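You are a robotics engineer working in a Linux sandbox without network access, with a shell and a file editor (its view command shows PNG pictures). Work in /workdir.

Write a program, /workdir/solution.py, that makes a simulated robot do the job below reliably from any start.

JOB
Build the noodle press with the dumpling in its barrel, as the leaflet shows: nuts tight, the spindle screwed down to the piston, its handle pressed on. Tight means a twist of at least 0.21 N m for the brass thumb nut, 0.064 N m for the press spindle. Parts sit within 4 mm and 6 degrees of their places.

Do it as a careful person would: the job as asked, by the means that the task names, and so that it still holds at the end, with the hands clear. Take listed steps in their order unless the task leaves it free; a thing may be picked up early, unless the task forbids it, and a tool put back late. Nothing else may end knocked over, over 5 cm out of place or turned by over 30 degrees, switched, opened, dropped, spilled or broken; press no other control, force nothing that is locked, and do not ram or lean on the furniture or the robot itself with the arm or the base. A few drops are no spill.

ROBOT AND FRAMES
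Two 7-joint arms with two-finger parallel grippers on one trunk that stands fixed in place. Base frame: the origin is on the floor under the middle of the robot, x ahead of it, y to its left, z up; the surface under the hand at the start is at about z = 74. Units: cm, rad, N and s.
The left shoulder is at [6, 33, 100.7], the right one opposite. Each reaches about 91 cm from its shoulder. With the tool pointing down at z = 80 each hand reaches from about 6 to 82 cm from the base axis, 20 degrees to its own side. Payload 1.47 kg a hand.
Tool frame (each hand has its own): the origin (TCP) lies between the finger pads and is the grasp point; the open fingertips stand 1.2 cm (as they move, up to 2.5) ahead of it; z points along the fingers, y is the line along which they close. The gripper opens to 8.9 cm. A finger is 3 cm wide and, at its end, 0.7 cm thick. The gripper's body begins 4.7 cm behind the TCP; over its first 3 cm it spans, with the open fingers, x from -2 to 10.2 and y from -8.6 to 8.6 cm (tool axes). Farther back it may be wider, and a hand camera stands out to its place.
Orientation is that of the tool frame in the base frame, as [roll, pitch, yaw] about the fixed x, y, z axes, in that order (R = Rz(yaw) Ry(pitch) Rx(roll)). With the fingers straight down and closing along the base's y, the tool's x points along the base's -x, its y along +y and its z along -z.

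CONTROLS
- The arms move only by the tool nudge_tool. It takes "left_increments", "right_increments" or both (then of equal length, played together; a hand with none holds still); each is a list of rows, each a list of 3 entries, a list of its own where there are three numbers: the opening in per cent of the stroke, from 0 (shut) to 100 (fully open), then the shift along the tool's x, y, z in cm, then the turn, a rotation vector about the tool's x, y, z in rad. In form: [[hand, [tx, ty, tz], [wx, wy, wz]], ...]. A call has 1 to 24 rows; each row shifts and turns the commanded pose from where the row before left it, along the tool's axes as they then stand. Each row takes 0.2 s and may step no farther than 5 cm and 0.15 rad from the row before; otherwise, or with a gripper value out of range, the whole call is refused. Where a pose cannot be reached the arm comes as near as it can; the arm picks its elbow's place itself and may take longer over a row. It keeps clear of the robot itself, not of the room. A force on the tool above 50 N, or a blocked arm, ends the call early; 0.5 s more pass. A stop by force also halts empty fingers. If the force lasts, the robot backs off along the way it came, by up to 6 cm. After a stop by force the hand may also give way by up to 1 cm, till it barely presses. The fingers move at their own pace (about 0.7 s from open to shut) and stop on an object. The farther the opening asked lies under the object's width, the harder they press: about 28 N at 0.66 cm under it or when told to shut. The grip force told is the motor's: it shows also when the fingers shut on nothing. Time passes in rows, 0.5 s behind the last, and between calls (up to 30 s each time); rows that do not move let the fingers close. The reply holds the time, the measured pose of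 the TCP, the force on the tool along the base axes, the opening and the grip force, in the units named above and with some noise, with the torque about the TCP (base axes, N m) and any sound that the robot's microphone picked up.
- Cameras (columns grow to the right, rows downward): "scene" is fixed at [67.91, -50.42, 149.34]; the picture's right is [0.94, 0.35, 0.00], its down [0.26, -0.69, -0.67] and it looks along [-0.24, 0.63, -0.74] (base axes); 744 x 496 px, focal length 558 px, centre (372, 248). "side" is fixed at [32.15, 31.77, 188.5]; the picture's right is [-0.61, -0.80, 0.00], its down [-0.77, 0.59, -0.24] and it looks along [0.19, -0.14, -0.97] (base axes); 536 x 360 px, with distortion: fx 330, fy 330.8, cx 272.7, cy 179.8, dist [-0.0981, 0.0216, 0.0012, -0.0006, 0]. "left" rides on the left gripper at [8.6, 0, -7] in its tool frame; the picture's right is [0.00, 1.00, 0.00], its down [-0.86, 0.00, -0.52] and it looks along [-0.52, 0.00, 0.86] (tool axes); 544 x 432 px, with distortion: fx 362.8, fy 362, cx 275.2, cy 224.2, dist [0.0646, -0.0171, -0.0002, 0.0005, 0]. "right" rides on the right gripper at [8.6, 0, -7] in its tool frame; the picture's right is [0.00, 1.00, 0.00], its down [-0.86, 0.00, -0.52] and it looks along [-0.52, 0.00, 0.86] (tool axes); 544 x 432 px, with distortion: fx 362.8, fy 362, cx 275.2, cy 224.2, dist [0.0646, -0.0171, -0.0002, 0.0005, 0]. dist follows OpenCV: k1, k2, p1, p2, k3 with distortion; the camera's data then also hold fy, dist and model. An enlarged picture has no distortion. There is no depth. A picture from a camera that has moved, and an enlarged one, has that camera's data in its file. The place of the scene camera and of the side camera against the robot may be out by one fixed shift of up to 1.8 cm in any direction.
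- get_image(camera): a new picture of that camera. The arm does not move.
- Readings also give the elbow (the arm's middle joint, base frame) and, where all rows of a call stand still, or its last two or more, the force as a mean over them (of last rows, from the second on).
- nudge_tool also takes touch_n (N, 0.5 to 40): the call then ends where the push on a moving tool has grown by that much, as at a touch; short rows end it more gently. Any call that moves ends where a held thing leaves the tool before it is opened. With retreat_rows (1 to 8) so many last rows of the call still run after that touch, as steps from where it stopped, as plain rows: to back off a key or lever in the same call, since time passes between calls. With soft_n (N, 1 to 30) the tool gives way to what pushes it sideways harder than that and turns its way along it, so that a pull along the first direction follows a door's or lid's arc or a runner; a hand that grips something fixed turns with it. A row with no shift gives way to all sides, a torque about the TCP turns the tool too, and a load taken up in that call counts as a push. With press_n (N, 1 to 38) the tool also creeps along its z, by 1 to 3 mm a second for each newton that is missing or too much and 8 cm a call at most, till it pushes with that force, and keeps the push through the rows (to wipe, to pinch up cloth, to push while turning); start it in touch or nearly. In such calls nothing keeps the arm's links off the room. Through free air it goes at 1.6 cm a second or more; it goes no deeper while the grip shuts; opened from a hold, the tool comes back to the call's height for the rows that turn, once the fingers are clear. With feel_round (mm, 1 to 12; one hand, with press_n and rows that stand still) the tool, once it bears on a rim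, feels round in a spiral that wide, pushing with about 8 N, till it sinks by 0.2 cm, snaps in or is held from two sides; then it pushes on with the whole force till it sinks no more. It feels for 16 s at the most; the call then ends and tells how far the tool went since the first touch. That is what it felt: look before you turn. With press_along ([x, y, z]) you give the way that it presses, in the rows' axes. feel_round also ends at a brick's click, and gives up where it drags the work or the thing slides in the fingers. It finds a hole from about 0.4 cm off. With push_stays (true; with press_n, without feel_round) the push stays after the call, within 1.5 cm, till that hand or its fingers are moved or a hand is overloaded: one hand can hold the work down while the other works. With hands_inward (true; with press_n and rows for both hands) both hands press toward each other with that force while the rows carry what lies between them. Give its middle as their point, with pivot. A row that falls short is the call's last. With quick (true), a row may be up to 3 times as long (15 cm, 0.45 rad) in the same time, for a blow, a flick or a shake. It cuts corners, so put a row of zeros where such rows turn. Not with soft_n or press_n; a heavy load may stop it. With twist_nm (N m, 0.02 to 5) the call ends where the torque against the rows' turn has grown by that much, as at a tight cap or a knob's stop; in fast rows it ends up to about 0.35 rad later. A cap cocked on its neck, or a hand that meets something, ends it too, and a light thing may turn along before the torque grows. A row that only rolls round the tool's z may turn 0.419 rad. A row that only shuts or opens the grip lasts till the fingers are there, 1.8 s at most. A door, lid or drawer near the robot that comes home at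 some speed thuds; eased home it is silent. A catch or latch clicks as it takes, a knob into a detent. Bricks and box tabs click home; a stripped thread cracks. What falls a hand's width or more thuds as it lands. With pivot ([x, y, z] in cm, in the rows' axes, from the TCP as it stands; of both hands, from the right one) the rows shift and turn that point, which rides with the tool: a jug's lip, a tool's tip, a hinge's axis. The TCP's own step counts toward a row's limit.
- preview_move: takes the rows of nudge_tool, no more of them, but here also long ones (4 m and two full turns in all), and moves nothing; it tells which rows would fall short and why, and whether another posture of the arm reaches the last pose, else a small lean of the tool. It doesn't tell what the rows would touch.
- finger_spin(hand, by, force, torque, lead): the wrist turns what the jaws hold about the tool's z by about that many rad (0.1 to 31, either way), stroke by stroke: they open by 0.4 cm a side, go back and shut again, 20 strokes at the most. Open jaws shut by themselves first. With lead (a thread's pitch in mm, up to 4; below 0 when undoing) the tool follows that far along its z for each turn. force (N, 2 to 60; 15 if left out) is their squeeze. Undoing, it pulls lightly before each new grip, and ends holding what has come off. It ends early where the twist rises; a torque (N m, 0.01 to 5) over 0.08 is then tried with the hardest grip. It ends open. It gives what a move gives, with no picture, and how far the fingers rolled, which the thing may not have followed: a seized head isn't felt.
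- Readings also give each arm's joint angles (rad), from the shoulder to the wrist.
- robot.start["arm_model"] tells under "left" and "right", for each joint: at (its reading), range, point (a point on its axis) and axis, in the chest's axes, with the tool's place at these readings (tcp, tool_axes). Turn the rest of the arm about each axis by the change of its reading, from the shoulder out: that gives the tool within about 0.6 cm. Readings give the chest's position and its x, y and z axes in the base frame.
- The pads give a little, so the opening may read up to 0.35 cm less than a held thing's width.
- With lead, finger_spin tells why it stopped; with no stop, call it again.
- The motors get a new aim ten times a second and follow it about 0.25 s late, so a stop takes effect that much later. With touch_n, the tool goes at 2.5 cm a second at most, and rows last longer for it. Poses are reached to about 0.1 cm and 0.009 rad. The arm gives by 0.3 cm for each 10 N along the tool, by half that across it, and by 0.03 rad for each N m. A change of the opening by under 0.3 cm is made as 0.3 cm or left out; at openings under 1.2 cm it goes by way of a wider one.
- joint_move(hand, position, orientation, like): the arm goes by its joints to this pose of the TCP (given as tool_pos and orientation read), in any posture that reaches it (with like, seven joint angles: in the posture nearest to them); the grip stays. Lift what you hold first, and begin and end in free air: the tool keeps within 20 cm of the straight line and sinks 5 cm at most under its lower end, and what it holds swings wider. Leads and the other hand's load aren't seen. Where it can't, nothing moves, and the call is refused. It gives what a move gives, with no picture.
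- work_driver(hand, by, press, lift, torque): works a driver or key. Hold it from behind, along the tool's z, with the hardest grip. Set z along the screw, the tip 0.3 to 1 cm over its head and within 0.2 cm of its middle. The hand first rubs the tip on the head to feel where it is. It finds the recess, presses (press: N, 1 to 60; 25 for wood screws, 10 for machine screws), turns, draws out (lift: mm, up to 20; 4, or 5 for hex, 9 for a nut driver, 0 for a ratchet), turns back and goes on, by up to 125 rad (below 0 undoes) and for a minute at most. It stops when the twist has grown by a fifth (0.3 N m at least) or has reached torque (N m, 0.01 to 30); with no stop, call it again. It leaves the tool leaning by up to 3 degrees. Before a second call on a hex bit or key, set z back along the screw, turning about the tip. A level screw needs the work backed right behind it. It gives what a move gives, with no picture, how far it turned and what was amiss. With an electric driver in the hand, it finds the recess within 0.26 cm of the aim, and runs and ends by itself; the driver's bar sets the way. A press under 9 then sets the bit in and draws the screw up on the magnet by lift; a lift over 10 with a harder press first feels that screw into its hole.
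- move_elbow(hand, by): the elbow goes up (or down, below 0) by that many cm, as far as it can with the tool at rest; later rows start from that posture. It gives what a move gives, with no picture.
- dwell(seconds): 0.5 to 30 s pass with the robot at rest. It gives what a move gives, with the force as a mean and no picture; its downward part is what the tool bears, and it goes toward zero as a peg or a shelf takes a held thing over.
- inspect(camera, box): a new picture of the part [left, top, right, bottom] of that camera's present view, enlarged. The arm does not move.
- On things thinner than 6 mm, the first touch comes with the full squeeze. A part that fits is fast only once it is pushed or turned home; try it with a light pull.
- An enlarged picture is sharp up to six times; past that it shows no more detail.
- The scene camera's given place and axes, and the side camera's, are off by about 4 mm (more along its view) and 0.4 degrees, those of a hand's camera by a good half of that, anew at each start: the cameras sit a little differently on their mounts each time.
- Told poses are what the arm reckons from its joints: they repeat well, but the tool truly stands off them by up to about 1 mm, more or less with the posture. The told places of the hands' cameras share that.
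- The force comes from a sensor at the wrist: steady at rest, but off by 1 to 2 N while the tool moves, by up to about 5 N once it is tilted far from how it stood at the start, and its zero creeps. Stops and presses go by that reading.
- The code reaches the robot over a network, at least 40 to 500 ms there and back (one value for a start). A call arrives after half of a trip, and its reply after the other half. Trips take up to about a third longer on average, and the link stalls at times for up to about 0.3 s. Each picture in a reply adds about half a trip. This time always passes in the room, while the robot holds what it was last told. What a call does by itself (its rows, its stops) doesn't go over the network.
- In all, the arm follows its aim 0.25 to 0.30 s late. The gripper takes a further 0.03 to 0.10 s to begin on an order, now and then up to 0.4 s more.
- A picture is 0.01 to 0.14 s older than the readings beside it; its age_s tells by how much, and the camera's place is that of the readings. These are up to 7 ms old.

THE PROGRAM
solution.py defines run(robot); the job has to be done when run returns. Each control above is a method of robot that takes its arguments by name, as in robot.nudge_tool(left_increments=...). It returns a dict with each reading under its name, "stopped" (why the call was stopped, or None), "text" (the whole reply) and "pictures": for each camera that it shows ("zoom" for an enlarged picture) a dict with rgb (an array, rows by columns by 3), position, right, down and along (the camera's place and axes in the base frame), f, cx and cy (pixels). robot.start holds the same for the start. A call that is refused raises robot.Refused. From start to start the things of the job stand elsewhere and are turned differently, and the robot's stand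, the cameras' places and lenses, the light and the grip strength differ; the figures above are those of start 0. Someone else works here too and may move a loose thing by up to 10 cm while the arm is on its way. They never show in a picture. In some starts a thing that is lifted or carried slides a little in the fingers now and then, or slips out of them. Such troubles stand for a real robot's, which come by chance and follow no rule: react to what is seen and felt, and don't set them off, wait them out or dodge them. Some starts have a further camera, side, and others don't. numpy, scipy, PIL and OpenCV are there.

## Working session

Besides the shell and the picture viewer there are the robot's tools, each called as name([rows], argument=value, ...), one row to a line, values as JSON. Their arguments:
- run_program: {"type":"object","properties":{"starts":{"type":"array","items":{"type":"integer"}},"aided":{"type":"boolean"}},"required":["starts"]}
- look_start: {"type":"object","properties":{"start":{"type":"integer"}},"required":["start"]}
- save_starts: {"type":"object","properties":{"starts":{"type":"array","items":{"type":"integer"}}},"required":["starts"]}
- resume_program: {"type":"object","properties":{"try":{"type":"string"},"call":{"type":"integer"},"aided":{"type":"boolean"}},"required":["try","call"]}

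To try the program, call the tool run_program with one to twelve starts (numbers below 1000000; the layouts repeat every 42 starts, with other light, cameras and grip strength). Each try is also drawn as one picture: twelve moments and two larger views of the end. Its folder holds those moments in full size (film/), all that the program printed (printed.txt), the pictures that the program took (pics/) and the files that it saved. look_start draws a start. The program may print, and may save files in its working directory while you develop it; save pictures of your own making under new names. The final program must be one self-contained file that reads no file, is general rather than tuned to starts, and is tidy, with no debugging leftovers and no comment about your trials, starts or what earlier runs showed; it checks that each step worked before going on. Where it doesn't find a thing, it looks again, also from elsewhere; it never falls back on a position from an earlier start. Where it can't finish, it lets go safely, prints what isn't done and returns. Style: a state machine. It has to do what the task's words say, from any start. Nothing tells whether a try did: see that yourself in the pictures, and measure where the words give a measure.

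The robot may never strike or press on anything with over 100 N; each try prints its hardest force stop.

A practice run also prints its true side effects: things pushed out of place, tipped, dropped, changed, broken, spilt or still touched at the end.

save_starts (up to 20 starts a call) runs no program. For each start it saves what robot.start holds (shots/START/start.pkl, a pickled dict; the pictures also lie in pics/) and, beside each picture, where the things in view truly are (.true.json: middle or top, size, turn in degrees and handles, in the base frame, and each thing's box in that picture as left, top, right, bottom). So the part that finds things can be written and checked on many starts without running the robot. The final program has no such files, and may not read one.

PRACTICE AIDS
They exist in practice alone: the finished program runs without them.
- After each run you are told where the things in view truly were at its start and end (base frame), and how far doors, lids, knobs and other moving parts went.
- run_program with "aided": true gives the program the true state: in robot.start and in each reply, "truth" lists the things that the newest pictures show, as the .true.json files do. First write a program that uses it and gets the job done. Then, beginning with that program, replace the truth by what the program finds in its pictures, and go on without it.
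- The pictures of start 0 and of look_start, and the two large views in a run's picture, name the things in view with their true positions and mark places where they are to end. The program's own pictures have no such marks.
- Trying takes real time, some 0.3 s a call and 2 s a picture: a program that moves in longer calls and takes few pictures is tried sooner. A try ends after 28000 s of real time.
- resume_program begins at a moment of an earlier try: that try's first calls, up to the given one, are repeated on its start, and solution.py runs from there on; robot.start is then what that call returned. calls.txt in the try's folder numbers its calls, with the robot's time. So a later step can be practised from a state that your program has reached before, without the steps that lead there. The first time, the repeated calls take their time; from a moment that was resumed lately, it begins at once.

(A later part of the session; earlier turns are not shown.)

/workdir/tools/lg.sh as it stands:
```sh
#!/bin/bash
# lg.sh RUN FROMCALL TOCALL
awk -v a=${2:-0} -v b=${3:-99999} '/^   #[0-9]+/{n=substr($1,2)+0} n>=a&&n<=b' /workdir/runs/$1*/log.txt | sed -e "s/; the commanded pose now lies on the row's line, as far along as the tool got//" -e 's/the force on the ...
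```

```bash
cd /workdir; ls runs | tail -7; grep -h "verdict\|^CHECK" runs/030_start0/log.txt | paste - - | sed -e 's/array//' -e 's/  */ /g' -e 's/\([0-9]\.[0-9][0-9]\)[0-9]*/\1/g'; tail -40 runs/030_start31/log.txt | cut -c1-200 | grep -v get_i | tail -32
```

```text
029_start7
030_start0
030_start13
030_start25
030_start3
030_start31
030_start7
CHECK dish call 45 t 107 	 verdict ([0.81, 0.88], ([0.15, 0.38, 0.15]), 0.02)
CHECK leg call 66 t 147 	 verdict ([0.66, 0.83], ([-0.02, -0.03, -0.01]), 0.00)
CHECK leg call 87 t 182 	 verdict ([0.64, 0.62], ([-0.01, 0.04, -0.13]), 0.00)
CHECK leg call 109 t 224 	 verdict ([0.51, 0.59], ([-0.04, -0.01, 0.04]), 0.00)
CHECK plate call 132 t 265 	 verdict ([0.85, 0.74], ([ 0.05, -0.03, 0.02]), 0.00)
CHECK cup call 152 t 300 	 verdict ([0.72, 0.73], ([ 0.08, -0.07, 0.1 ]), 0.01)
CHECK barrel call 176 t 339 	 verdict ([0.79, 0.79], ([-0.07, 0.02, -0.05]), 0.01)
CHECK dumpling call 205 t 379 	 verdict ([0.79, 0.74], ([ 0.04, 0.11, -0.23]), 0.00)
CHECK piston call 226 t 413 	 verdict ([0.73, 0.80], ([ 0.05, 0. , -0.08]), 0.00)
CHECK sleeve call 247 t 448 	 verdict ([0.59, 0.66], ([ 0. , -0. , -0.18]), 0.00)
CHECK sleeve call 268 t 484 	 verdict ([0.54, 0.47], ([-0.03, -0.09, -0.05]), 0.00)
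CHECK sleeve call 289 t 521 	 verdict ([0.69, 0.73], ([-0.05, 0.02, -0.16]), 0.00)
CHECK yoke call 310 t 553 	 verdict ([0.71, 0.69], ([-0.04, 0.03, 0.06]), 0.01)
CHECK nut call 330 t 580 	 verdict ([0.49, 0.69], ([-0.03, 0.02, -0.1 ]), 0.01)
CHECK nut call 402 t 712 	 verdict ([0.70, 0.63], ([ 0.01, 0.08, -0.15]), 0.02)
CHECK nut call 482 t 868 	 verdict ([0.62, 0.76], ([ 0.1 , 0.05, -0.01]), 0.02)
CHECK spindle call 561 t 1010 	 verdict ([0.63, 0.65], ([ 0.41, -0.03, 0.04]), 0.05)
CHECK handle call 623 t 1122 	 verdict ([0.56, 0.53], ([ 0.01, -0.02, 0.14]), 0.02)
SURVEY dish call 0 t 0 
   #1 [0.8] R nudge 1  p[ 37.9  -26.47 110.09] f[-0.1  0.1 -0.1] t[-0.01 -0.02  0.  ] w8.87 g0.1 q[-0.68  2.1  -2.45] 
   #2 [4.4] R joint   p[ 43.99 -59.01 110.  ] f[ 0.2 -0.2  0.3] t[ 0.02  0.03 -0.01] w8.87 g0.1 q[-0.09  1.72  0.01] 
   #3 [5.4] L nudge 2  p[ 49.78  10.75 109.94] f[ 0.2 -0.4 -0.6] t[ 0.08  0.02 -0.01] w8.87 g0.1 q[ 0.28  1.6  -2.66] 
   #4 [9.2] L joint   p[ 43.9  59.  110. ] f[0.2 0.  0. ] t[ 0.01  0.03 -0.01] w8.87 g0.1 q[-0.26  1.73  0.01] 
   #5 [12.5] R nudge 13  p[ 53.49 -19.53 108.04] f[ 0.  -0.3  0.4] t[0.05 0.01 0.01] w8.87 g0.0 q[ 0.31  2.1  -0.08] 
   #7 [16.1] R nudge 13  p[ 44.   -59.1  109.87] f[-0.1  0.1 -0.1] t[-0.03 -0.01  0.  ] w8.87 g0.1 q[-0.14  1.72  0.  ] 
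   #8 [19.3] L nudge 13  p[ 53.66  19.53 108.28] f[-1.6 -0.4 -0.7] t[ 0.03 -0.25  0.06] w8.87 g0.2 q[ 0.17  2.09 -0.04] 
   #10 [22.4] L nudge 12  p[ 53.35  58.85 108.07] f[-1.7  0.3 -0.4] t[-0.05 -0.27 -0.05] w8.87 g0.1 q[-0.21  1.95  0.02] 
   #12 [25.0] L nudge 6  p[ 44.    58.89 110.06] f[ 0.5 -0.2  0.1] t[0.04 0.07 0.  ] w8.87 g0.1 q[-0.26  1.73  0.01] 
   #13 [29.6] R nudge 20  p[ 45.17  -7.76 105.82] f[-0.1  0.   0.1] t[0. 0. 0.] w8.87 g0.2 q[ 0.38  1.83 -1.35] 
   #15 [35.2] R nudge 24  p[ 52.19 -34.82 105.92] f[-0.1  0.2  0.5] t[-0.02 -0.03  0.  ] w8.87 g0.1 q[0.15 1.85 1.21] 
   #16 [36.2] R nudge 2  p[ 52.5  -35.91 105.9 ] f[-0.2 -0.2  0.1] t[ 0.03 -0.03  0.  ] w8.87 g0.1 q[0.14 1.83 1.33] 
   #18 [41.0] R nudge 18  p[ 46.93 -22.36 103.95] f[-0.5 -0.2  0.2] t[ 0.03 -0.04  0.01] w8.87 g0.1 q[ 0.06  2.55 -0.04] 
   #20 [44.1] R nudge 12  p[ 44.02 -59.03 110.  ] f[-0.3  0.   0. ] t[ 0.01 -0.04  0.  ] w8.87 g0.1 q[-0.34  1.72  0.01] 
   #21 [49.2] L nudge 22  p[ 48.08 -19.03 103.9 ] f[-0.9 -1.4 -0.3] t[ 0.15 -0.12  0.15] w8.87 g0.1 q[0.55 1.66 0.17] 
   #23 [70.8] L nudge 22  p[ 44.03  59.   110.11] f[0.2 0.  0.2] t[ 0.    0.04 -0.01] w8.87 g0.0 q[-0.25  1.72  0.01] 
   #24 [74.8] R nudge 17  p[ 51.7  -17.02 104.78] f[-0.4  0.5  0.1] t[-0.06 -0.06 -0.03] w8.87 g0.1 q[-0.02  2.   -0.96] 
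   #26 [78.6] R nudge 15  p[ 53.59 -24.19 104.76] f[-0.6 -0.3 -0.4] t[ 0.03 -0.09  0.01] w8.87 g0.1 q[0.18 2.   0.94] 
   #28 [84.2] R nudge 24  p[ 38.21 -16.31 105.79] f[-0.5  0.1 -0.3] t[-0.01 -0.09 -0.02] w8.87 g0.0 q[-0.06  2.16 -1.85] 
   #29 [85.7] R nudge 4  p[ 36.21 -15.24 105.94] f[-0.5  0.2  0.1] t[-0.02 -0.08  0.  ] w8.87 g0.0 q[-0.06  2.2  -2.15] 
   #31 [91.2] R nudge 24  p[ 43.69 -57.23 109.84] f[-0.4  0.1 -0.1] t[-0.01 -0.06  0.  ] w8.87 g0.0 q[-0.32  1.77 -0.08] 
   #32 [92.2] R nudge 2  p[ 44.01 -59.06 109.96] f[0.  0.4 0. ] t[-0.06  0.01  0.02] w8.87 g0.0 q[-0.34  1.72  0.02] 
   #33 [96.7] L nudge 19  p[ 49.85  -6.74 105.75] f[0.2 0.  0.5] t[0.02 0.03 0.  ] w8.87 g0.0 q[0.52 1.2  2.41] 
TROUBLE not found: foot, dish, plate, cup, yoke, handle
GIVE_UP dish call 34 t 97 
   #35 [124.2] L nudge 19  p[ 43.92  58.99 109.73] f[ 0.1 -0.3 -0.1] t[0.03 0.03 0.  ] w8.87 g0.1 q[-0.28  1.73  0.01] 
   #36 [125.0] L nudge 1  p[ 43.94  58.85 109.96] f[ 0.4 -0.2 -0.1] t[ 0.03  0.05 -0.01] w8.87 g0.1 q[-0.28  1.74  0.01] 
```

View /workdir/runs/030_start0/film.png

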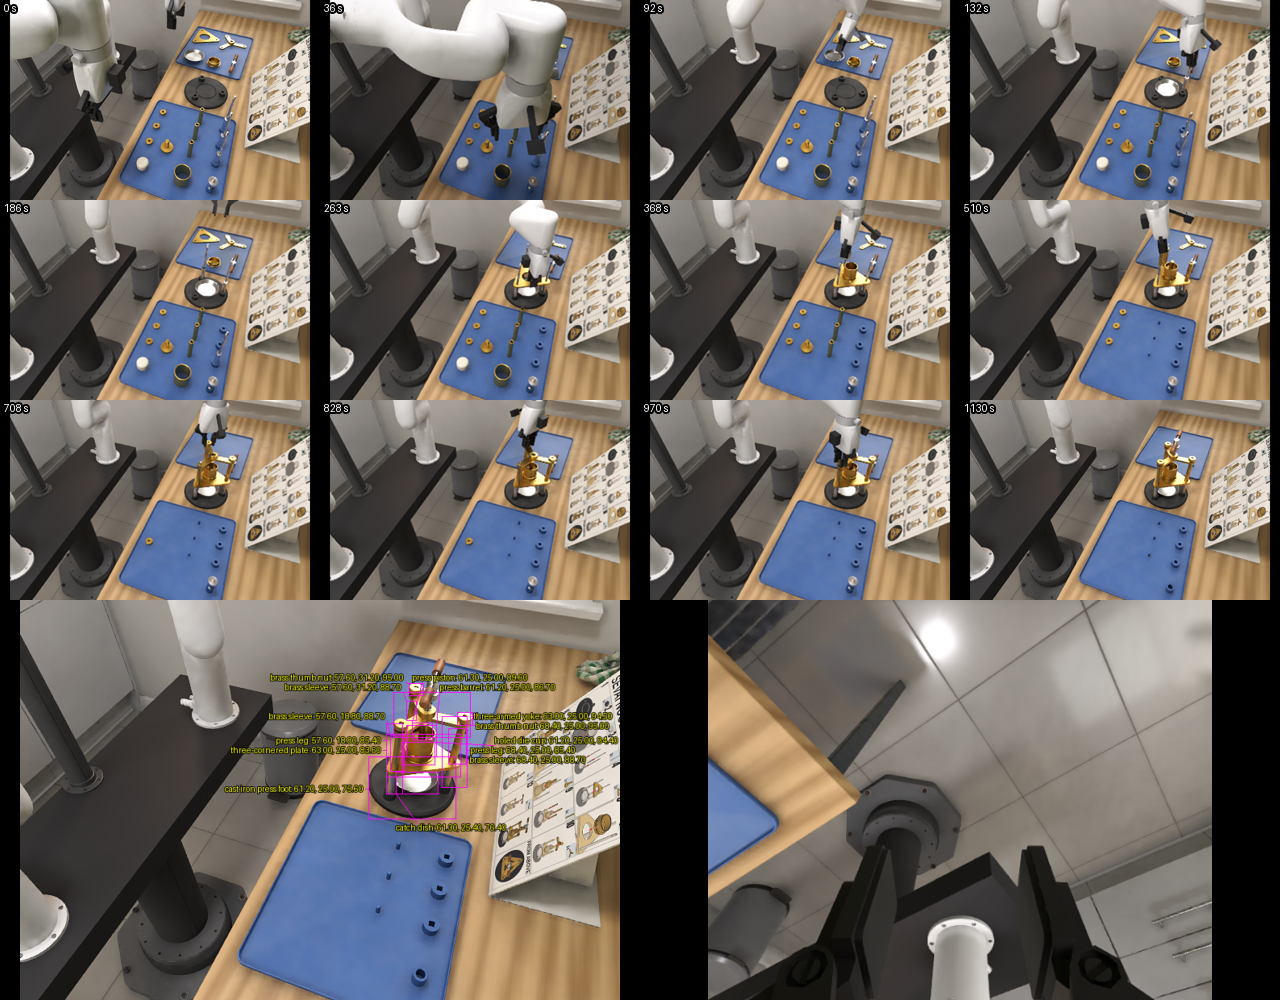

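```bash
cd /workdir; for r in runs/030_*; do echo $r $(stat -c %y $r/log.txt $r/calls.txt | cut -c12-19); done; stat -c %y solution.py; echo; tools/lg.sh 030_start0 33 46; echo ======13;  tools/lg.sh 030_start13 66 93
```

```text
runs/030_start0 10:26:57 00:00:00
runs/030_start13 09:47:01 00:00:00
runs/030_start25 10:43:23 00:00:00
runs/030_start3 09:55:14 00:00:00
runs/030_start31 09:42:29 00:00:00
runs/030_start7 10:28:34 00:00:00
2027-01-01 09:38:21.719755691 +0000

 TRUE catch dish [49.5, 48.2, 75.2] -94.0 0 [74.4, 76.1]
 fit dish d[0.01 -0.03 0.] r[0. 0. 0.] -> [49.49 48.09 74.4] top [49.49 48.09 76.1] yaw 0.0 like 0.84
GRASP dish call 33 t 89 
 #34 [91.9] L nudge 8 {touch_n: 7} p[51.07 53.85 77.33] f[1.7 0.5 -0.9] t[-0.13 0.22 -0.15] w1.56 g0.2 q[0.06 1.6 -1.04] 
 #35 [92.9] L nudge 1 p[51.07 53.92 77.3] f[1.5 0.2 0.2] t[-0.14 0.17 -0.15] w0.42 g25.5 q[0.06 1.6 -1.05] 
 #36 [94.5] L nudge 5 p[51.08 53.83 80.72] f[1.6 0.3 -1.1] t[-0.06 0.2 -0.14] w0.42 g26.1 q[0.06 1.59 -1.02] 
ALIGN dish call 36 t 94 
 #37 [97.0] L nudge 9 p[58.05 30.97 85.43] f[2.1 0.4 -1.4] t[-0.11 0.25 -0.21] w0.42 g25.6 q[0.21 1.92 -0.58] 
 TRUE catch dish [58.0, 25.2, 83.4] -79.0 1 [82.4, 84.4]
 fit dish d[-0.13 0.01 -0.15] r[0.63 1.74 -1.24] -> [57.87 24.92 82.4] top [57.93 24.9 84.1] yaw 13.5 like 0.81
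 fit dish d[-0.01 -0.02 -0.02] r[-0.28 0.17 -0.12] -> [57.86 24.9 82.39] top [57.92 24.89 84.09] yaw 13.4 like 0.81
 fit foot d[0.08 0.08 0.] r[0. 0. -0.04] -> [61.19 25.02 74.] top [61.19 25.02 77.2] yaw 0.0 like 0.71
 #39 [98.8] L nudge 4 p[61.13 31.09 80.03] f[1.9 0.3 -0.9] t[-0.07 0.22 -0.19] w0.42 g25.6 q[0.25 1.84 -0.62] 
 TRUE catch dish [61.2, 25.4, 78.0] -78.0 1 [77.0, 78.9]
 fit dish d[-0.06 0. -0.06] r[0.17 0.04 -0.02] -> [61.16 24.99 76.98] top [61.16 24.99 78.68] yaw 15.0 like 0.86
 fit dish d[-0.01 -0.03 -0.02] r[-0.17 -0.03 0.01] -> [61.15 24.96 76.96] top [61.15 24.97 78.66] yaw 15.1 like 0.86
 fit foot d[-0.04 -0.04 -0.] r[0. 0. 0.02] -> [61.15 24.98 74.] top [61.15 24.98 77.2] yaw 0.0 like 0.63
SEAT dish call 40 t 99 
 #41 [100.1] L nudge 2 p[61.11 31.13 79.53] f[1.9 0.2 -1.5] t[-0.09 0.23 -0.2] w0.42 g26.0 q[0.25 1.85 -0.63] 
 #42 [103.5] L nudge 12 {touch_n: 5} p[61.2 31.15 78.51] f[2. 0.3 -0.5] t[-0.1 0.22 -0.19] w0.42 g26.3 q[0.25 1.85 -0.64] stopped in row 12 : TOUCH
 #43 [104.9] L nudge 6 {touch_n: 4} p[61.2 31.15 78.51] f[1.8 0.5 -0.2] t[-0.12 0.2 -0.17] w0.42 g25.3 q[0.25 1.85 -0.64] stopped in row 4 : TOUCH
RELEASE dish call 43 t 105 
 #44 [105.9] L nudge 1 p[61.19 31.15 78.51] f[2. 0.6 -0.7] t[-0.14 0.24 -0.2] w1.6 g0.1 q[0.25 1.85 -0.64] 
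 #45 [107.1] L nudge 3 p[60.99 33.27 81.19] f[1.4 0.4 -0.8] t[-0.12 0.17 -0.15] w1.6 g0.0 q[0.23 1.83 -0.63] 
CHECK dish call 45 t 107 
 TRUE catch dish [61.4, 25.4, 76.4] -78.0 2 [75.3, 77.5]
======13
 TRUE press leg [62.9, 25.8, 85.4] -86.0 0 [75.5, 95.4]
 #67 [152.8] L nudge 7 p[59.29 25.7 109.41] f[0.6 -0.2 -0.2] t[0.03 0.07 0.] w2.99 g0.0 q[0.1 2.07 -0.02] 
 TRUE press leg [62.9, 25.8, 85.4] -86.0 0 [75.5, 95.4]
 fit foot+ d[0.18 0.18 -0.] r[0. 0. -1.] -> [55.67 25.01 74.] top [55.67 25.01 77.2] yaw 2.1 like 0.68
 fit leg d[0.12 0.08 -0.04] r[0.81 -1.15 -0.] -> [62.99 25.35 75.46] top [62.59 25.07 95.35] yaw 2.1 like 0.21
 verdict ([0.14015557019686117, 0.27007355685591034], array([0.12, 0.08, -0.04]), 0.024544119478624844)
CHOOSE leg call 68 t 153 
REACH leg call 68 t 153 left lean 15 facing 330->150 
 #69 [154.7] L nudge 1 p[59.31 25.69 109.41] f[0.3 0. -0.1] t[0. 0.04 -0.01] w2.99 g0.0 q[0.1 2.07 -0.02] 
 #70 [157.3] L nudge 9 p[65.04 0.32 102.2] f[0.1 -0.5 -0.4] t[0.04 0. -0.01] w2.99 g0.0 q[0.28 1.27 0.07] 
 TRUE press leg [67.2, -1.0, 84.4] -90.0 0 [74.5, 94.4]
 fit leg d[0.02 -0.16 0.] r[0. 0. 0.] -> [67.19 -1.09 74.5] top [67.19 -1.09 94.4] yaw 0.0 like 0.61
 #72 [158.8] L nudge 1 p[65.07 0.18 99.49] f[0.5 -0.2 -0.3] t[0.01 0.07 -0.02] w2.99 g0.1 q[0.28 1.36 0.07] 
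 TRUE press leg [67.2, -1.0, 84.4] -90.0 0 [74.5, 94.4]
 fit leg d[-0. 0.01 0.] r[0. 0. 0.] -> [67.19 -1.08 74.5] top [67.19 -1.08 94.4] yaw 0.0 like 0.6
GRASP leg call 73 t 159 
 #74 [163.8] L nudge 19 {touch_n: 7} p[67. -0.87 91.04] f[0.1 -0.3 -0.1] t[0.03 0.01 0.] w2.99 g0.1 q[0.25 1.38 0.09] 
 #75 [165.1] L nudge 1 p[67. -0.92 91.01] f[0.3 -0.2 -0.2] t[0.03 0.02 0.] w0.82 g28.1 q[0.25 1.38 0.09] 
 #76 [166.9] L nudge 5 p[66.93 -0.93 94.53] f[0.2 0. -1.9] t[-0.01 0.03 -0.02] w0.82 g27.4 q[0.26 1.32 0.08] 
ALIGN leg call 76 t 167 
 #77 [170.0] L nudge 11 p[51.83 31.37 100.33] f[0.2 0.1 -1.8] t[-0.02 0.02 -0.01] w0.82 g27.8 q[0.23 2.01 -1.73] 
 TRUE press leg [51.8, 31.2, 93.7] -148.0 0 [83.8, 103.7]
 fit leg d[0.06 -0.14 0.] r[-0.18 0.01 0.] -> [51.85 31. 83.82] top [51.89 31.05 103.72] yaw -57.5 like 0.66
 fit leg d[0. 0. 0.] r[0.02 0.02 0.] -> [51.85 31. 83.82] top [51.9 31.04 103.72] yaw -57.5 like 0.66
 fit foot+ d[0.13 0.1 -0.] r[0. 0. 0.02] -> [55.8 25.11 74.] top [55.8 25.11 77.2] yaw 2.1 like 0.65
 #79 [172.2] L nudge 4 p[51.95 31.54 94.53] f[0. 0.1 -2.] t[-0.04 0. -0.01] w0.82 g27.6 q[0.23 2.13 -1.77] 
 TRUE press leg [52.0, 31.4, 88.0] -148.0 0 [78.0, 97.9]
 fit leg d[-0.07 0.08 -0.03] r[0.31 0.11 -0.] -> [52.04 31.31 77.99] top [51.95 31.17 97.89] yaw -58.0 like 0.62
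 fit leg d[-0.02 0.01 -0.01] r[-0.03 0.04 0.] -> [52.03 31.31 77.98] top [51.95 31.19 97.88] yaw -58.0 like 0.62
 fit foot+ d[0.06 -0.05 -0.] r[0. 0. 0.02] -> [55.86 25.06 74.] top [55.86 25.06 77.2] yaw 2.1 like 0.64
SEAT leg call 80 t 172 
 #81 [173.9] L nudge 2 p[51.95 31.48 94.29] f[-0.1 0. -1.9] t[-0.01 -0.03 0.] w0.82 g28.0 q[0.23 2.12 -1.77] 
 #82 [176.7] L nudge 16 {touch_n: 5} p[52.06 31.5 93.72] f[0.2 0.1 -0.1] t[-0.01 0.03 -0.02] w0.82 g27.7 q[0.23 2.13 -1.78] stopped in row 10 : TOUCH
 #83 [194.1] L nudge 5 {press_n: 10, feel_round: 4} p[52.17 31.53 93.63] f[-0.4 0. 5.4] t[0.03 -0.03 0.] w0.82 g27.2 q[0.21 2.13 -1.79] the left tool went since the first touch: [0.06, 0.04, -0.08]
TROUBLE it does not go in
RECOVER leg call 83 t 194 
 #84 [195.5] L nudge 3 p[52.03 31.41 95.13] f[-0.2 0. -2.1] t[-0.02 -0.03 0.] w0.82 g28.1 q[0.21 2.1 -1.78] 
 #85 [196.6] L nudge 1 p[52.17 31.51 95.63] f[-0.2 0.1 -1.6] t[-0.01 -0.03 0.] w0.82 g28.0 q[0.21 2.1 -1.77] 
ALIGN leg call 85 t 197 
 #86 [198.2] L nudge 4 p[52.07 31.47 100.34] f[0.4 0.3 -1.7] t[-0.06 0.04 -0.01] w0.82 g28.0 q[0.2 2. -1.74] 
 TRUE press leg [52.1, 31.3, 93.8] -143.0 0 [83.9, 103.8]
 fit leg d[-0.02 0.03 -0.01] r[-0.13 0.08 0.] -> [52.05 31.19 83.77] top [52.1 31.21 103.67] yaw -58.1 like 0.6
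 fit leg d[-0.01 -0.01 -0.01] r[-0.07 0.03 -0.] -> [52.05 31.18 83.76] top [52.1 31.23 103.66] yaw -58.1 like 0.6
 fit foot+ d[-0.09 0.06 -0.] r[0. 0. 0.] -> [55.77 25.12 74.] top [55.77 25.12 77.2] yaw 2.1 like 0.63
 #88 [200.4] L nudge 4 p[51.88 31.48 94.62] f[-0.4 0.1 -1.9] t[-0.03 -0.07 0.01] w0.82 g27.6 q[0.2 2.13 -1.77] 
 TRUE press leg [51.9, 31.3, 88.1] -142.0 0 [78.2, 98.1]
 fit leg d[-0.01 -0.06 -0.] r[-0.1 0.02 -0.] -> [51.89 31.22 78.04] top [51.91 31.2 97.94] yaw -57.5 like 0.63
 fit leg d[-0. 0. -0.01] r[0.02 0.02 0.] -> [51.89 31.22 78.03] top [51.91 31.2 97.93] yaw -57.5 like 0.63
 fit foot+ d[0.02 -0.02 -0.] r[0. 0. 0.03] -> [55.79 25.1 74.] top [55.79 25.1 77.2] yaw 2.2 like 0.66
SEAT leg call 89 t 200 
 #90 [202.1] L nudge 2 p[51.93 31.51 94.31] f[0.2 0.5 -1.9] t[-0.09 0.02 -0.02] w0.82 g27.6 q[0.2 2.13 -1.77] 
 #91 [205.1] L nudge 16 {touch_n: 5} p[51.99 31.48 93.63] f[0. 0.4 -0.2] t[-0.01 -0.03 0.] w0.82 g27.9 q[0.2 2.14 -1.78] stopped in row 11 : TOUCH
 #92 [222.5] L nudge 5 {press_n: 10, feel_round: 4} p[52.1 31.62 93.56] f[-0.3 -0.2 6.8] t[-0.12 -0.03 0.] w0.75 g28.1 q[0.19 2.14 -1.8] the left tool went since the first touch: [0.07, 0.12, -0.07]
TROUBLE it does not go in
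RECOVER leg call 92 t 222 
 #93 [223.9] L nudge 3 p[51.92 31.64 95.06] f[0. 0.3 -2.] t[-0.05 0.01 -0.01] w0.75 g28.5 q[0.18 2.12 -1.78] 
```

```bash
cd /workdir; echo ======3;  grep "verdict\|^CHECK" runs/030_start3/log.txt | paste - - | sed -e 's/array//' -e 's/  */ /g' -e 's/\([0-9]\.[0-9][0-9]\)[0-9]*/\1/g'; tools/lg.sh 030_start3 88 130 | cut -c1-220
```

```text
======3
CHECK dish call 44 t 118 	 verdict ([0.87, 0.87], ([0.09, 0.31, 0.11]), 0.01)
CHECK leg call 65 t 160 	 verdict ([0.69, 0.30], ([-0.04, 0. , -0.32]), 0.00)
CHECK leg call 85 t 199 	 verdict ([0.61, 0.57], ([-0.04, -0.01, 0.13]), 0.00)
CHECK leg call 109 t 248 	 verdict ([0.13, 0.14], ([-0.12, -0.12, 0.02]), 0.00)
CHECK plate call 131 t 294 	 verdict ([0.53, 0.39], ([-0.05, -0.25, -0.11]), 0.01)
CHECK cup call 152 t 334 	 verdict ([0.34, 0.71], ([ 0.04, -0.01, -0.28]), 0.04)
CHECK barrel call 178 t 394 	 verdict ([0.56, 0.56], ([ 0.18, 0.24, -0.03]), 0.04)
 TRUE press leg [57.6, 31.2, 85.4] -150.0 0 [75.5, 95.4]
 fit foot+ d[0. -0.01 -0.] r[0. 0. -0.02] -> [61.07 24.8 74.] top [61.07 24.8 77.2] yaw -0.1 like 0.66
 fit leg d[-0.04 -0.01 0.13] r[0.06 0.19 -0.] -> [57.45 31.03 75.63] top [57.52 31.01 95.53] yaw 119.9 like 0.59
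 verdict ([0.6109681014618769, 0.578884985461222], array([-0.04, -0.01, 0.13]), 0.0034983477200969783)
CHOOSE leg call 88 t 202 
REACH leg call 88 t 202 right lean 15 facing 345->165 
 #89 [204.2] R nudge 1 p[43.87 -58.95 109.91] f[-0.4 -0.4 0.3] t[0.06 -0.05 0.01] w2.96 g0.0 q[-0.48 1.73 0.03] 
 #90 [209.3] L nudge 21 p[43.87 58.85 110.01] f[0.1 -0.4 -0.3] t[0.04 0.01 -0.01] w3.0 g0.0 q[0.37 1.73 -0.01] 
 #91 [213.8] R nudge 17 p[69.7 -7.95 102.4] f[-0.2 -0.3 0.1] t[0.03 -0.02 0.01] w2.96 g0.0 q[0.01 1.1 0.75] 
 TRUE press leg [72.1, -8.7, 84.4] -91.0 0 [74.5, 94.4]
 fit leg d[-0.02 0.06 0.] r[0. 0. 0.] -> [72.09 -8.6 74.5] top [72.09 -8.6 94.4] yaw -0.7 like 0.52
 #93 [216.2] R nudge 1 p[69.7 -7.96 99.49] f[-0.1 0. -0.2] t[-0.01 -0.01 0.] w2.96 g0.1 q[0.01 1.19 0.76] 
 TRUE press leg [72.1, -8.7, 84.4] -91.0 0 [74.5, 94.4]
 fit leg d[0.02 0.01 0.] r[0. 0. 0.] -> [72.11 -8.59 74.5] top [72.11 -8.59 94.4] yaw -0.7 like 0.53
GRASP leg call 94 t 216 
 #95 [222.1] R nudge 19 {touch_n: 7} p[71.82 -8.41 90.97] f[-0.1 -0.3 0.] t[0.04 -0.01 0.02] w2.96 g0.1 q[0. 1.24 0.76] 
 #96 [223.3] R nudge 1 p[71.82 -8.43 90.97] f[0.2 -0.4 -0.2] t[0.03 0.02 0.01] w0.76 g28.2 q[0. 1.24 0.76] 
 #97 [225.2] R nudge 5 p[71.79 -8.51 94.44] f[-0.2 -0.1 -1.7] t[0.01 -0.03 0.] w0.76 g27.5 q[0. 1.18 0.74] 
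ALIGN leg call 97 t 225 
 #98 [228.6] R nudge 12 p[55.18 16.4 97.24] f[-0.1 -0.5 -1.8] t[0.06 0.01 0.02] w0.76 g27.5 q[0.29 1.26 0.11] 
 TRUE press leg [55.6, 16.5, 88.9] -30.0 1 [78.9, 98.9]
 fit leg d[0.2 0.29 0.03] r[0.52 -0.51 0.01] -> [55.75 16.91 80.8] top [55.48 16.65 100.7] yaw 59.6 like 0.51
 fit leg d[0.06 0.06 0.02] r[-0.1 0.12 -0.] -> [55.81 16.97 80.82] top [55.57 16.75 100.72] yaw 59.6 like 0.58
 fit foot+ d[0.04 0.31 -0.] r[0. 0. 0.01] -> [61.11 25.11 74.] top [61.11 25.11 77.2] yaw -0.1 like 0.59
 #100 [231.1] R nudge 4 p[57.16 18.65 95.45] f[0.2 -0.8 8.] t[-0.08 0. 0.02] w0.76 g27.8 q[0.27 1.05 0.1] 
 #101 [232.1] R nudge 1 p[57.23 18.61 95.45] f[0.1 -0.6 15.8] t[-0.06 -0.11 0.01] w0.76 g27.8 q[0.28 1.07 0.09] 
 #102 [233.2] R nudge 1 p[57.16 18.65 95.43] f[0.5 0.1 23.6] t[0.04 -0.12 0.02] w0.76 g28.1 q[0.28 1.07 0.11] 
 TRUE press leg [57.3, 18.5, 87.2] -30.0 4 [77.2, 97.1]
 fit leg d[-0.42 -0.34 -0.04] r[-0.78 0.87 -0.] -> [57.4 18.92 78.97] top [57.43 18.93 98.87] yaw 59.7 like 0.28
 fit leg d[-0.02 -0.01 -0.01] r[0.05 -0.07 0.] -> [57.38 18.91 78.96] top [57.38 18.91 98.86] yaw 59.7 like 0.27
 fit foot+ d[-0.02 0. 0.] r[0. 0. 0.07] -> [61.09 25.12 74.] top [61.09 25.12 77.2] yaw -0.0 like 0.55
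SEAT leg call 103 t 233 
 #104 [235.2] R nudge 2 p[57.12 18.55 93.52] f[0.1 0.2 19.4] t[0.07 0.01 0.02] w0.76 g27.7 q[0.28 1.09 0.1] 
 #105 [237.8] R nudge 9 {touch_n: 5} p[57.17 18.6 92.92] f[0.3 0.4 20.3] t[0.12 -0.07 0.02] w0.76 g28.0 q[0.27 1.11 0.1] 
 #106 [242.5] R nudge 19 {touch_n: 14} p[57.28 18.69 92.13] f[-1.5 -1.5 29.8] t[-0.2 0.22 0.] w0.76 g28.4 q[0.27 1.11 0.1] 
RELEASE leg call 106 t 242 
 #107 [244.6] R nudge 1 p[57.28 18.71 92.13] f[-0.2 -0.7 -0.1] t[0.1 -0.01 0.02] w3.0 g0.1 q[0.27 1.11 0.1] 
 #108 [246.7] R nudge 6 p[55.56 16.84 97.24] f[-0.4 -0.4 -0.1] t[0.06 -0.03 0.01] w3.0 g0.1 q[0.28 1.13 0.09] 
 #109 [248.3] R nudge 4 p[55.72 17.13 100.66] f[0. -0.4 -0.2] t[0.06 0.01 0.01] w3.0 g0.0 q[0.28 1.07 0.09] 
CHECK leg call 109 t 248 
 #111 [250.7] R nudge 5 p[57.2 20.15 109.78] f[0.3 -0.5 0.2] t[0.02 0.06 0.03] w3.0 g0.1 q[0.3 1.1 0.1] 
 fit foot+ d[0.02 -0.03 -0.] r[0. 0. 0.05] -> [61.11 25.09 74.] top [61.11 25.09 77.2] yaw 0.0 like 0.5
 fit leg d[-0.12 -0.12 0.02] r[-0.01 0.07 -0.] -> [57.4 18.73 75.52] top [57.42 18.74 95.42] yaw -120.0 like 0.14
 verdict ([0.13367953327143747, 0.14989199463102174], array([-0.12, -0.12, 0.02]), 0.0011935675021029347)
CHOOSE plate call 112 t 251 
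REACH plate call 112 t 251 left lean 0 facing 30->30 
 #113 [252.8] L nudge 1 p[43.89 58.86 110.] f[0. -0.1 0.] t[0.01 0. 0.] w3.53 g0.2 q[0.37 1.73 -0.01] 
 #114 [258.3] R nudge 23 p[43.98 -59.02 109.79] f[-0.2 0. -0.2] t[0.01 -0.03 0.01] w3.0 g0.1 q[-0.44 1.72 0.02] 
 #115 [261.2] L nudge 10 p[51.75 63.04 83.17] f[0.1 -0.2 -0.1] t[0.02 0.01 0.01] w3.53 g0.1 q[0.36 1.89 0.05] 
 TRUE three-cornered plate [51.7, 66.8, 74.8] -92.0 0 [74.4, 75.2]
 fit plate d[0.03 -0.02 -0.] r[0. 0. -0.06] -> [49.92 66.64 74.4] top [49.92 66.64 75.2] yaw -1.9 like 0.96
 #117 [262.7] L nudge 1 p[51.83 63.3 80.31] f[0.2 -0.5 0.1] t[0.06 0.02 0.02] w3.53 g0.0 q[0.33 1.9 0.06] 
 TRUE three-cornered plate [51.7, 66.8, 74.8] -92.0 0 [74.4, 75.2]
 fit plate d[-0. 0.01 -0.] r[0. 0. 0.04] -> [49.92 66.65 74.4] top [49.92 66.65 75.2] yaw -1.9 like 0.95
GRASP plate call 118 t 263 
 #119 [265.7] L nudge 8 {touch_n: 7} p[51.7 63.15 76.98] f[-0.1 -0.2 0.2] t[0.03 -0.02 0.] w3.53 g0.1 q[0.31 1.92 0.08] 
 #120 [267.2] L nudge 1 p[51.71 63.14 77.] f[0.4 -0.4 0.6] t[0.01 0.03 0.06] w2.51 g28.4 q[0.31 1.92 0.07] 
 #121 [269.0] L nudge 5 p[51.69 63.16 80.38] f[-0.2 -0.4 -4.7] t[-0.1 -0.12 -0.01] w2.51 g28.0 q[0.33 1.91 0.04] 
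ALIGN plate call 121 t 269 
 #122 [273.8] L nudge 15 p[61.74 24.33 101.44] f[-0.2 -0.3 -4.6] t[-0.1 -0.12 0.01] w2.51 g27.9 q[0.64 1.51 0.81] 
 TRUE three-cornered plate [61.7, 27.9, 99.3] -89.0 0 [98.9, 99.7]
 fit plate d[-0.04 -0.09 0.09] r[-0.23 0.46 0.17] -> [59.77 27.67 98.93] top [59.78 27.67 99.73] yaw 0.4 like 0.78
 fit plate d[0.02 -0.01 0.02] r[0.12 -0.13 0.17] -> [59.79 27.66 98.95] top [59.8 27.66 99.75] yaw 0.6 like 0.77
 fit foot+ d[-0.02 -0.23 0.] r[0. 0. -0.01] -> [61.09 24.86 74.] top [61.09 24.86 77.2] yaw 0.0 like 0.61
 fit leg+ d[-0. -0.02 -0.] r[0. 0. 0.01] -> [68.29 24.85 75.5] top [68.29 24.85 95.4] yaw 0.0 like 0.61
 #124 [276.1] L nudge 3 p[62.96 21.46 98.84] f[0.1 -0.4 -4.6] t[-0.09 -0.07 0.] w2.51 g28.3 q[0.62 1.5 0.88] 
 TRUE three-cornered plate [62.9, 25.1, 96.6] -89.0 0 [96.1, 97.1]
 fit plate d[-0.04 0.05 -0.14] r[0.11 -0.1 0.23] -> [61.03 24.89 96.23] top [61.03 24.88 97.03] yaw 0.3 like 0.81
 fit plate d[-0.02 0. -0.02] r[0.03 0.08 0.15] -> [61.01 24.89 96.21] top [61.01 24.88 97.01] yaw 0.5 like 0.81
SEAT plate call 125 t 276 
 #126 [277.9] L nudge 2 p[63.06 21.48 98.51] f[0.1 -0.2 -4.1] t[-0.13 -0.07 0.] w2.51 g27.9 q[0.62 1.5 0.86] 
 #127 [282.6] L nudge 15 {touch_n: 5} p[63.04 21.42 97.03] f[0.1 -0.3 -4.3] t[-0.12 -0.08 0.01] w2.51 g27.8 q[0.62 1.53 0.87] 
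 #128 [287.7] L nudge 21 {touch_n: 10} p[63.12 21.34 86.51] f[0.2 -0.2 -4.2] t[-0.11 -0.06 -0.01] w2.51 g27.4 q[0.59 1.69 0.93] 
 #129 [291.5] L nudge 14 {touch_n: 8.0} p[63.12 21.32 85.71] f[-0.2 -0.4 -2.4] t[0.07 0.02 0.] w2.51 g28.0 q[0.58 1.7 0.94] stopped in row 14 : TOUCH
RELEASE plate call 129 t 292 
 #130 [292.8] L nudge 1 p[63.15 21.32 85.75] f[0.4 -0.3 0.2] t[0.03 0.06 0.] w3.5 g0.1 q[0.58 1.7 0.94] 
```

```bash
cd /workdir; tools/lg.sh 030_start13 42 66 | cut -c1-200 | grep -v "^REACH\|^GRASP\|^CHOOSE"; grep "foot \[" runs/030_start13/log.txt; echo ===== 3; tools/lg.sh 030_start3 186 205 | cut -c1-170; echo ==== 25; tools/lg.sh 030_start25 233 240 | cut -c1-170
```

```text
 #42 [109.7] L nudge 8 {touch_n: 4} p[55.14 30.93 78.43] f[0.1 0.6 -0.4] t[-0.12 0.05 -0.05] w0.41 g25.7 q[0.1 2.05 -0.78] stopped in row 4 : TOUCH
RELEASE dish call 42 t 110 
 #43 [110.9] L nudge 1 p[55.09 30.81 78.42] f[0.2 0. -0.9] t[-0.08 0.01 -0.04] w1.6 g0.1 q[0.1 2.06 -0.79] 
 #44 [112.2] L nudge 3 p[54.93 33.03 81.04] f[0. 0.1 -0.7] t[-0.08 -0.01 -0.02] w1.6 g0.0 q[0.07 2.05 -0.77] 
CHECK dish call 44 t 112 
 TRUE catch dish [55.6, 24.9, 76.2] -74.0 0 [75.4, 77.1]
 #46 [115.6] L nudge 11 p[66.77 31.22 94.66] f[-0.2 0.2 -0.2] t[-0.02 -0.02 0.] w1.6 g0.1 q[-0.08 0.97 0.48] 
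 TRUE catch dish [55.6, 24.9, 76.2] -74.0 0 [75.4, 77.1]
 fit foot+ d[0.02 -0.01 0.] r[0. 0. 0.4] -> [55.55 24.77 74.] top [55.55 24.77 77.2] yaw 3.1 like 0.77
 fit dish d[0.01 -0. 0.05] r[-0.36 0.89 -0.] -> [55.56 24.77 75.45] top [55.58 24.78 77.15] yaw 3.1 like 0.9
 verdict ([0.9001965482610907, 0.9036480733256474], array([0.01, -0. , 0.05]), 0.016700102530288394)
 #48 [117.7] L nudge 1 p[66.81 31.22 94.7] f[-0.3 -0.1 -0.3] t[0. -0.03 -0.01] w2.99 g0.0 q[-0.08 0.97 0.48] 
 #49 [121.3] L nudge 14 p[64.85 7.87 102.32] f[0. -0.2 -0.4] t[0.01 -0.01 -0.01] w2.99 g0.1 q[0.14 1.49 -0.11] 
 TRUE press leg [67.2, 6.5, 84.4] -90.0 0 [74.5, 94.4]
 fit leg d[0.03 -0.2 0.] r[0. 0. 0.] -> [67.19 6.38 74.5] top [67.19 6.38 94.4] yaw 0.0 like 0.67
 #51 [122.8] L nudge 1 p[65.15 7.62 99.33] f[0.2 -0.1 -0.6] t[0. 0.02 -0.02] w2.99 g0.0 q[0.13 1.54 -0.11] 
 TRUE press leg [67.2, 6.5, 84.4] -90.0 0 [74.5, 94.4]
 fit leg d[-0.02 0.04 0.] r[0. 0. 0.] -> [67.17 6.42 74.5] top [67.17 6.42 94.4] yaw 0.0 like 0.61
 #53 [127.8] L nudge 19 {touch_n: 7} p[66.89 6.51 91.03] f[0.2 0.1 0.] t[-0.02 0.02 -0.01] w2.99 g0.0 q[0.13 1.58 -0.1] 
 #54 [129.1] L nudge 1 p[66.89 6.53 91.04] f[0.5 0.5 0.1] t[0.07 0.01 -0.01] w0.82 g27.6 q[0.13 1.58 -0.1] 
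 #55 [130.8] L nudge 5 p[66.92 6.6 94.63] f[0.4 0. -2.1] t[0. 0.05 -0.02] w0.82 g27.8 q[0.13 1.53 -0.1] 
ALIGN leg call 55 t 131 
 #56 [133.2] L nudge 7 p[62.32 25.27 100.2] f[0.1 0.1 -1.9] t[-0.01 0. -0.02] w0.82 g27.9 q[0.07 1.86 -0.42] 
 TRUE press leg [62.6, 25.1, 93.6] -87.0 0 [83.6, 103.5]
 fit leg d[0.1 -0.15 0.02] r[-0.1 -0.29 -0.01] -> [62.66 25.01 83.67] top [62.61 25.05 103.57] yaw 3.1 like 0.64
 fit leg d[0. 0. -0.] r[0.03 -0.05 -0.] -> [62.67 25.01 83.67] top [62.59 25.04 103.57] yaw 3.1 like 0.64
 fit foot+ d[-0.06 0.05 -0.] r[0. 0. -0.02] -> [55.5 24.82 74.] top [55.5 24.82 77.2] yaw 3.1 like 0.82
 #58 [135.3] L nudge 4 p[62.42 25.4 94.55] f[0.3 0. -1.9] t[-0.02 0.03 -0.01] w0.82 g27.9 q[0.07 1.96 -0.44] 
 TRUE press leg [62.7, 25.3, 87.9] -87.0 0 [78.0, 97.9]
 fit leg d[-0.02 0.03 0.01] r[-0. 0.01 0.] -> [62.74 25.17 78.03] top [62.67 25.2 97.93] yaw 3.1 like 0.63
 fit leg d[0. -0. 0.01] r[-0.01 0.02 0.] -> [62.74 25.17 78.04] top [62.68 25.2 97.94] yaw 3.1 like 0.63
SEAT leg call 59 t 135 
 #60 [136.9] L nudge 2 p[62.45 25.4 94.25] f[0. -0.3 -1.9] t[0.03 0.02 0.] w0.82 g27.4 q[0.07 1.95 -0.44] 
 #61 [141.0] L nudge 16 {touch_n: 5} p[62.52 25.4 92.77] f[0.3 -0.2 -1.7] t[0.02 0.03 -0.01] w0.82 g27.9 q[0.07 1.97 -0.44] 
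 #62 [145.1] L nudge 17 {touch_n: 14} p[62.73 25.32 92.07] f[-1.5 0.1 9.5] t[-0.03 0.19 -0.01] w0.82 g27.4 q[0.07 1.98 -0.45] 
RELEASE leg call 62 t 145 
 #63 [147.1] L nudge 1 p[62.73 25.32 92.07] f[0.2 0.2 -0.3] t[-0.04 0.02 -0.02] w2.99 g0.0 q[0.07 1.98 -0.45] 
 #64 [149.2] L nudge 6 p[60.53 26.38 99.68] f[0.3 -0.1 -0.4] t[0. 0.03 -0.01] w2.99 g0.0 q[0.06 1.95 -0.45] 
 #65 [150.2] L nudge 1 p[60.69 26.33 100.44] f[0.1 0.2 -0.5] t[-0.05 0. -0.03] w2.99 g0.0 q[0.06 1.93 -0.44] 
CHECK leg call 65 t 150 
 TRUE press leg [62.9, 25.8, 85.4] -86.0 0 [75.5, 95.4]
    foot [55.52 24.82 74.  ] 2.7
===== 3
 #186 [407.4] L nudge 1 p[48.49 -18.18 82.88] f[0.1 -0.2 0.1] t[0.02 0.02 0.01] w5.78 g0.0 q[0.37 1.24 0.78] 
 #187 [409.2] L nudge 1 p[48.3 -18.03 82.52] f[0.2 -0.2 -0.2] t[0.01 0.03 0.] w5.78 g0.0 q[0.37 1.24 0.77] 
 TRUE rice dumpling [48.5, -18.0, 76.1] -91.0 0 [74.4, 77.8]
 fit dumpling d[0. -0. 0.] r[0. 0. 0.] -> [48.36 -18.14 74.4] top [48.36 -18.14 77.8] yaw 0.0 like 0.96
GRASP dumpling call 188 t 409 
 #189 [412.6] L nudge 10 {touch_n: 7} p[48.31 -18.18 78.48] f[0.1 -0.1 0.2] t[0. 0. 0.01] w5.78 g0.1 q[0.35 1.26 0.78] 
 #190 [414.5] L nudge 1 p[48.32 -18.19 78.53] f[0.2 -0.4 0.6] t[0.04 0.01 0.] w3.88 g1.6 q[0.35 1.26 0.78] stopped in row 1 : the held thing left the tool
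 #191 [415.8] L dwell {seconds: 0.5} p[48.31 -18.19 78.53] f[0.1 -0.3 0.5] t[0.02 0. 0.] w3.88 g1.5 q[0.35 1.26 0.78] 
 #192 [417.2] L dwell {seconds: 0.5} p[48.31 -18.19 78.53] f[0.1 -0.4 0.3] t[0.03 0.01 0.] w3.88 g1.5 q[0.35 1.26 0.78] 
 #193 [418.5] L dwell {seconds: 0.5} p[48.32 -18.19 78.53] f[0. -0.3 0.4] t[0.02 -0.01 0.] w3.88 g1.3 q[0.35 1.26 0.78] 
 #194 [419.8] L dwell {seconds: 0.5} p[48.32 -18.19 78.53] f[0. -0.5 0.5] t[0.06 -0.01 0.] w3.88 g0.9 q[0.35 1.26 0.78] 
 #195 [421.6] L nudge 1 p[48.33 -18.19 78.57] f[-0.1 0. 0.4] t[0. -0.01 0.01] w3.61 g1.5 q[0.35 1.26 0.78] stopped in row 1 : the held thing left the tool
 #196 [422.9] L dwell {seconds: 0.5} p[48.33 -18.19 78.58] f[0. -0.3 0.] t[0.05 -0.01 0.] w3.61 g0.8 q[0.35 1.26 0.78] 
 #197 [424.2] L dwell {seconds: 0.5} p[48.33 -18.19 78.58] f[0.2 -0.1 0.1] t[0.01 0.02 0.] w3.61 g1.6 q[0.35 1.26 0.78] 
 #198 [425.6] L dwell {seconds: 0.5} p[48.33 -18.19 78.58] f[-0.2 -0.3 0.1] t[0.04 -0.05 0.01] w3.61 g1.8 q[0.35 1.26 0.78] 
 #199 [426.9] L dwell {seconds: 0.5} p[48.33 -18.19 78.58] f[0.2 -0.2 0.3] t[0.02 0.02 0.01] w3.61 g1.6 q[0.35 1.26 0.78] 
 #200 [427.9] L nudge 1 p[48.33 -18.19 78.62] f[0.1 -0.1 0.7] t[0.02 0. 0.] w3.08 g23.5 q[0.35 1.26 0.78] 
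 #201 [429.2] L dwell {seconds: 0.5} p[48.32 -18.19 78.58] f[0. -0.3 0.1] t[0.04 -0.01 0.01] w3.27 g1.7 q[0.35 1.26 0.78] 
 #202 [430.6] L dwell {seconds: 0.5} p[48.33 -18.19 78.58] f[-0.2 0. -0.3] t[0. -0.02 0.01] w3.27 g1.4 q[0.35 1.26 0.78] 
 #203 [432.0] L dwell {seconds: 0.5} p[48.33 -18.2 78.58] f[0.1 -0.4 -0.4] t[0.05 0. 0.01] w3.27 g1.5 q[0.35 1.26 0.78] 
 #204 [433.3] L dwell {seconds: 0.5} p[48.33 -18.2 78.58] f[0.3 -0.2 -0.4] t[0.02 0.03 0.01] w3.27 g1.7 q[0.35 1.26 0.78] 
TROUBLE it is not in the fingers
RECOVER dumpling call 204 t 433 
 #205 [434.8] L nudge 1 p[48.33 -18.2 78.58] f[0. -0.4 0.2] t[0.04 0. 0.01] w5.78 g0.0 q[0.35 1.26 0.78] 
==== 25
 #233 [425.3] R nudge 1 p[58.02 -21.29 84.52] f[0.2 0.5 1.2] t[0.01 0.06 -0.03] w3.44 g0.0 q[0.54 2. 1.97] 
 TRUE press piston [59.2, -23.5, 77.0] -90.0 0 [74.4, 79.6]
 fit piston d[-0.05 0.01 0.] r[0. 0. 0.] -> [59.18 -23.54 74.4] top [59.18 -23.54 79.55] yaw 0.0 like 0.88
GRASP piston call 234 t 425 
 #235 [428.4] R nudge 11 {touch_n: 7} p[58.83 -23.1 80.32] f[0.2 0.3 0.9] t[0.01 0.07 -0.03] w3.44 g0.0 q[0.47 2.01 2.04] 
 #236 [429.6] R nudge 1 p[58.84 -23.09 80.35] f[0.7 0.1 1.3] t[0.02 0.09 -0.02] w1.6 g28.4 q[0.47 2.01 2.04] 
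 #237 [431.2] R nudge 5 p[58.84 -23.13 83.9] f[0. 0. 0.8] t[0.03 0.03 0.] w0.0 g22.7 q[0.5 2.01 1.96] stopped in row 5 : the held thing left the tool
TROUBLE it is not in the fingers
RECOVER piston call 237 t 431 
 #238 [432.4] R nudge 1 p[58.84 -23.13 83.89] f[0.1 0.3 0.9] t[0.01 0.05 -0.02] w3.47 g0.1 q[0.5 2.01 1.96] 
 #239 [433.8] R nudge 4 p[57.72 -21.23 88.38] f[0.4 0.5 0.8] t[-0.03 0.1 -0.04] w3.47 g0.1 q[0.55 2. 1.91] 
SEARCH piston call 239 t 434 
 #240 [438.8] R nudge 22 p[60.39 -16.62 103.32] f[0.1 -0.3 0.] t[0.04 0.03 0.] w3.47 g0.2 q[0.89 1.57 -1.02] 
```

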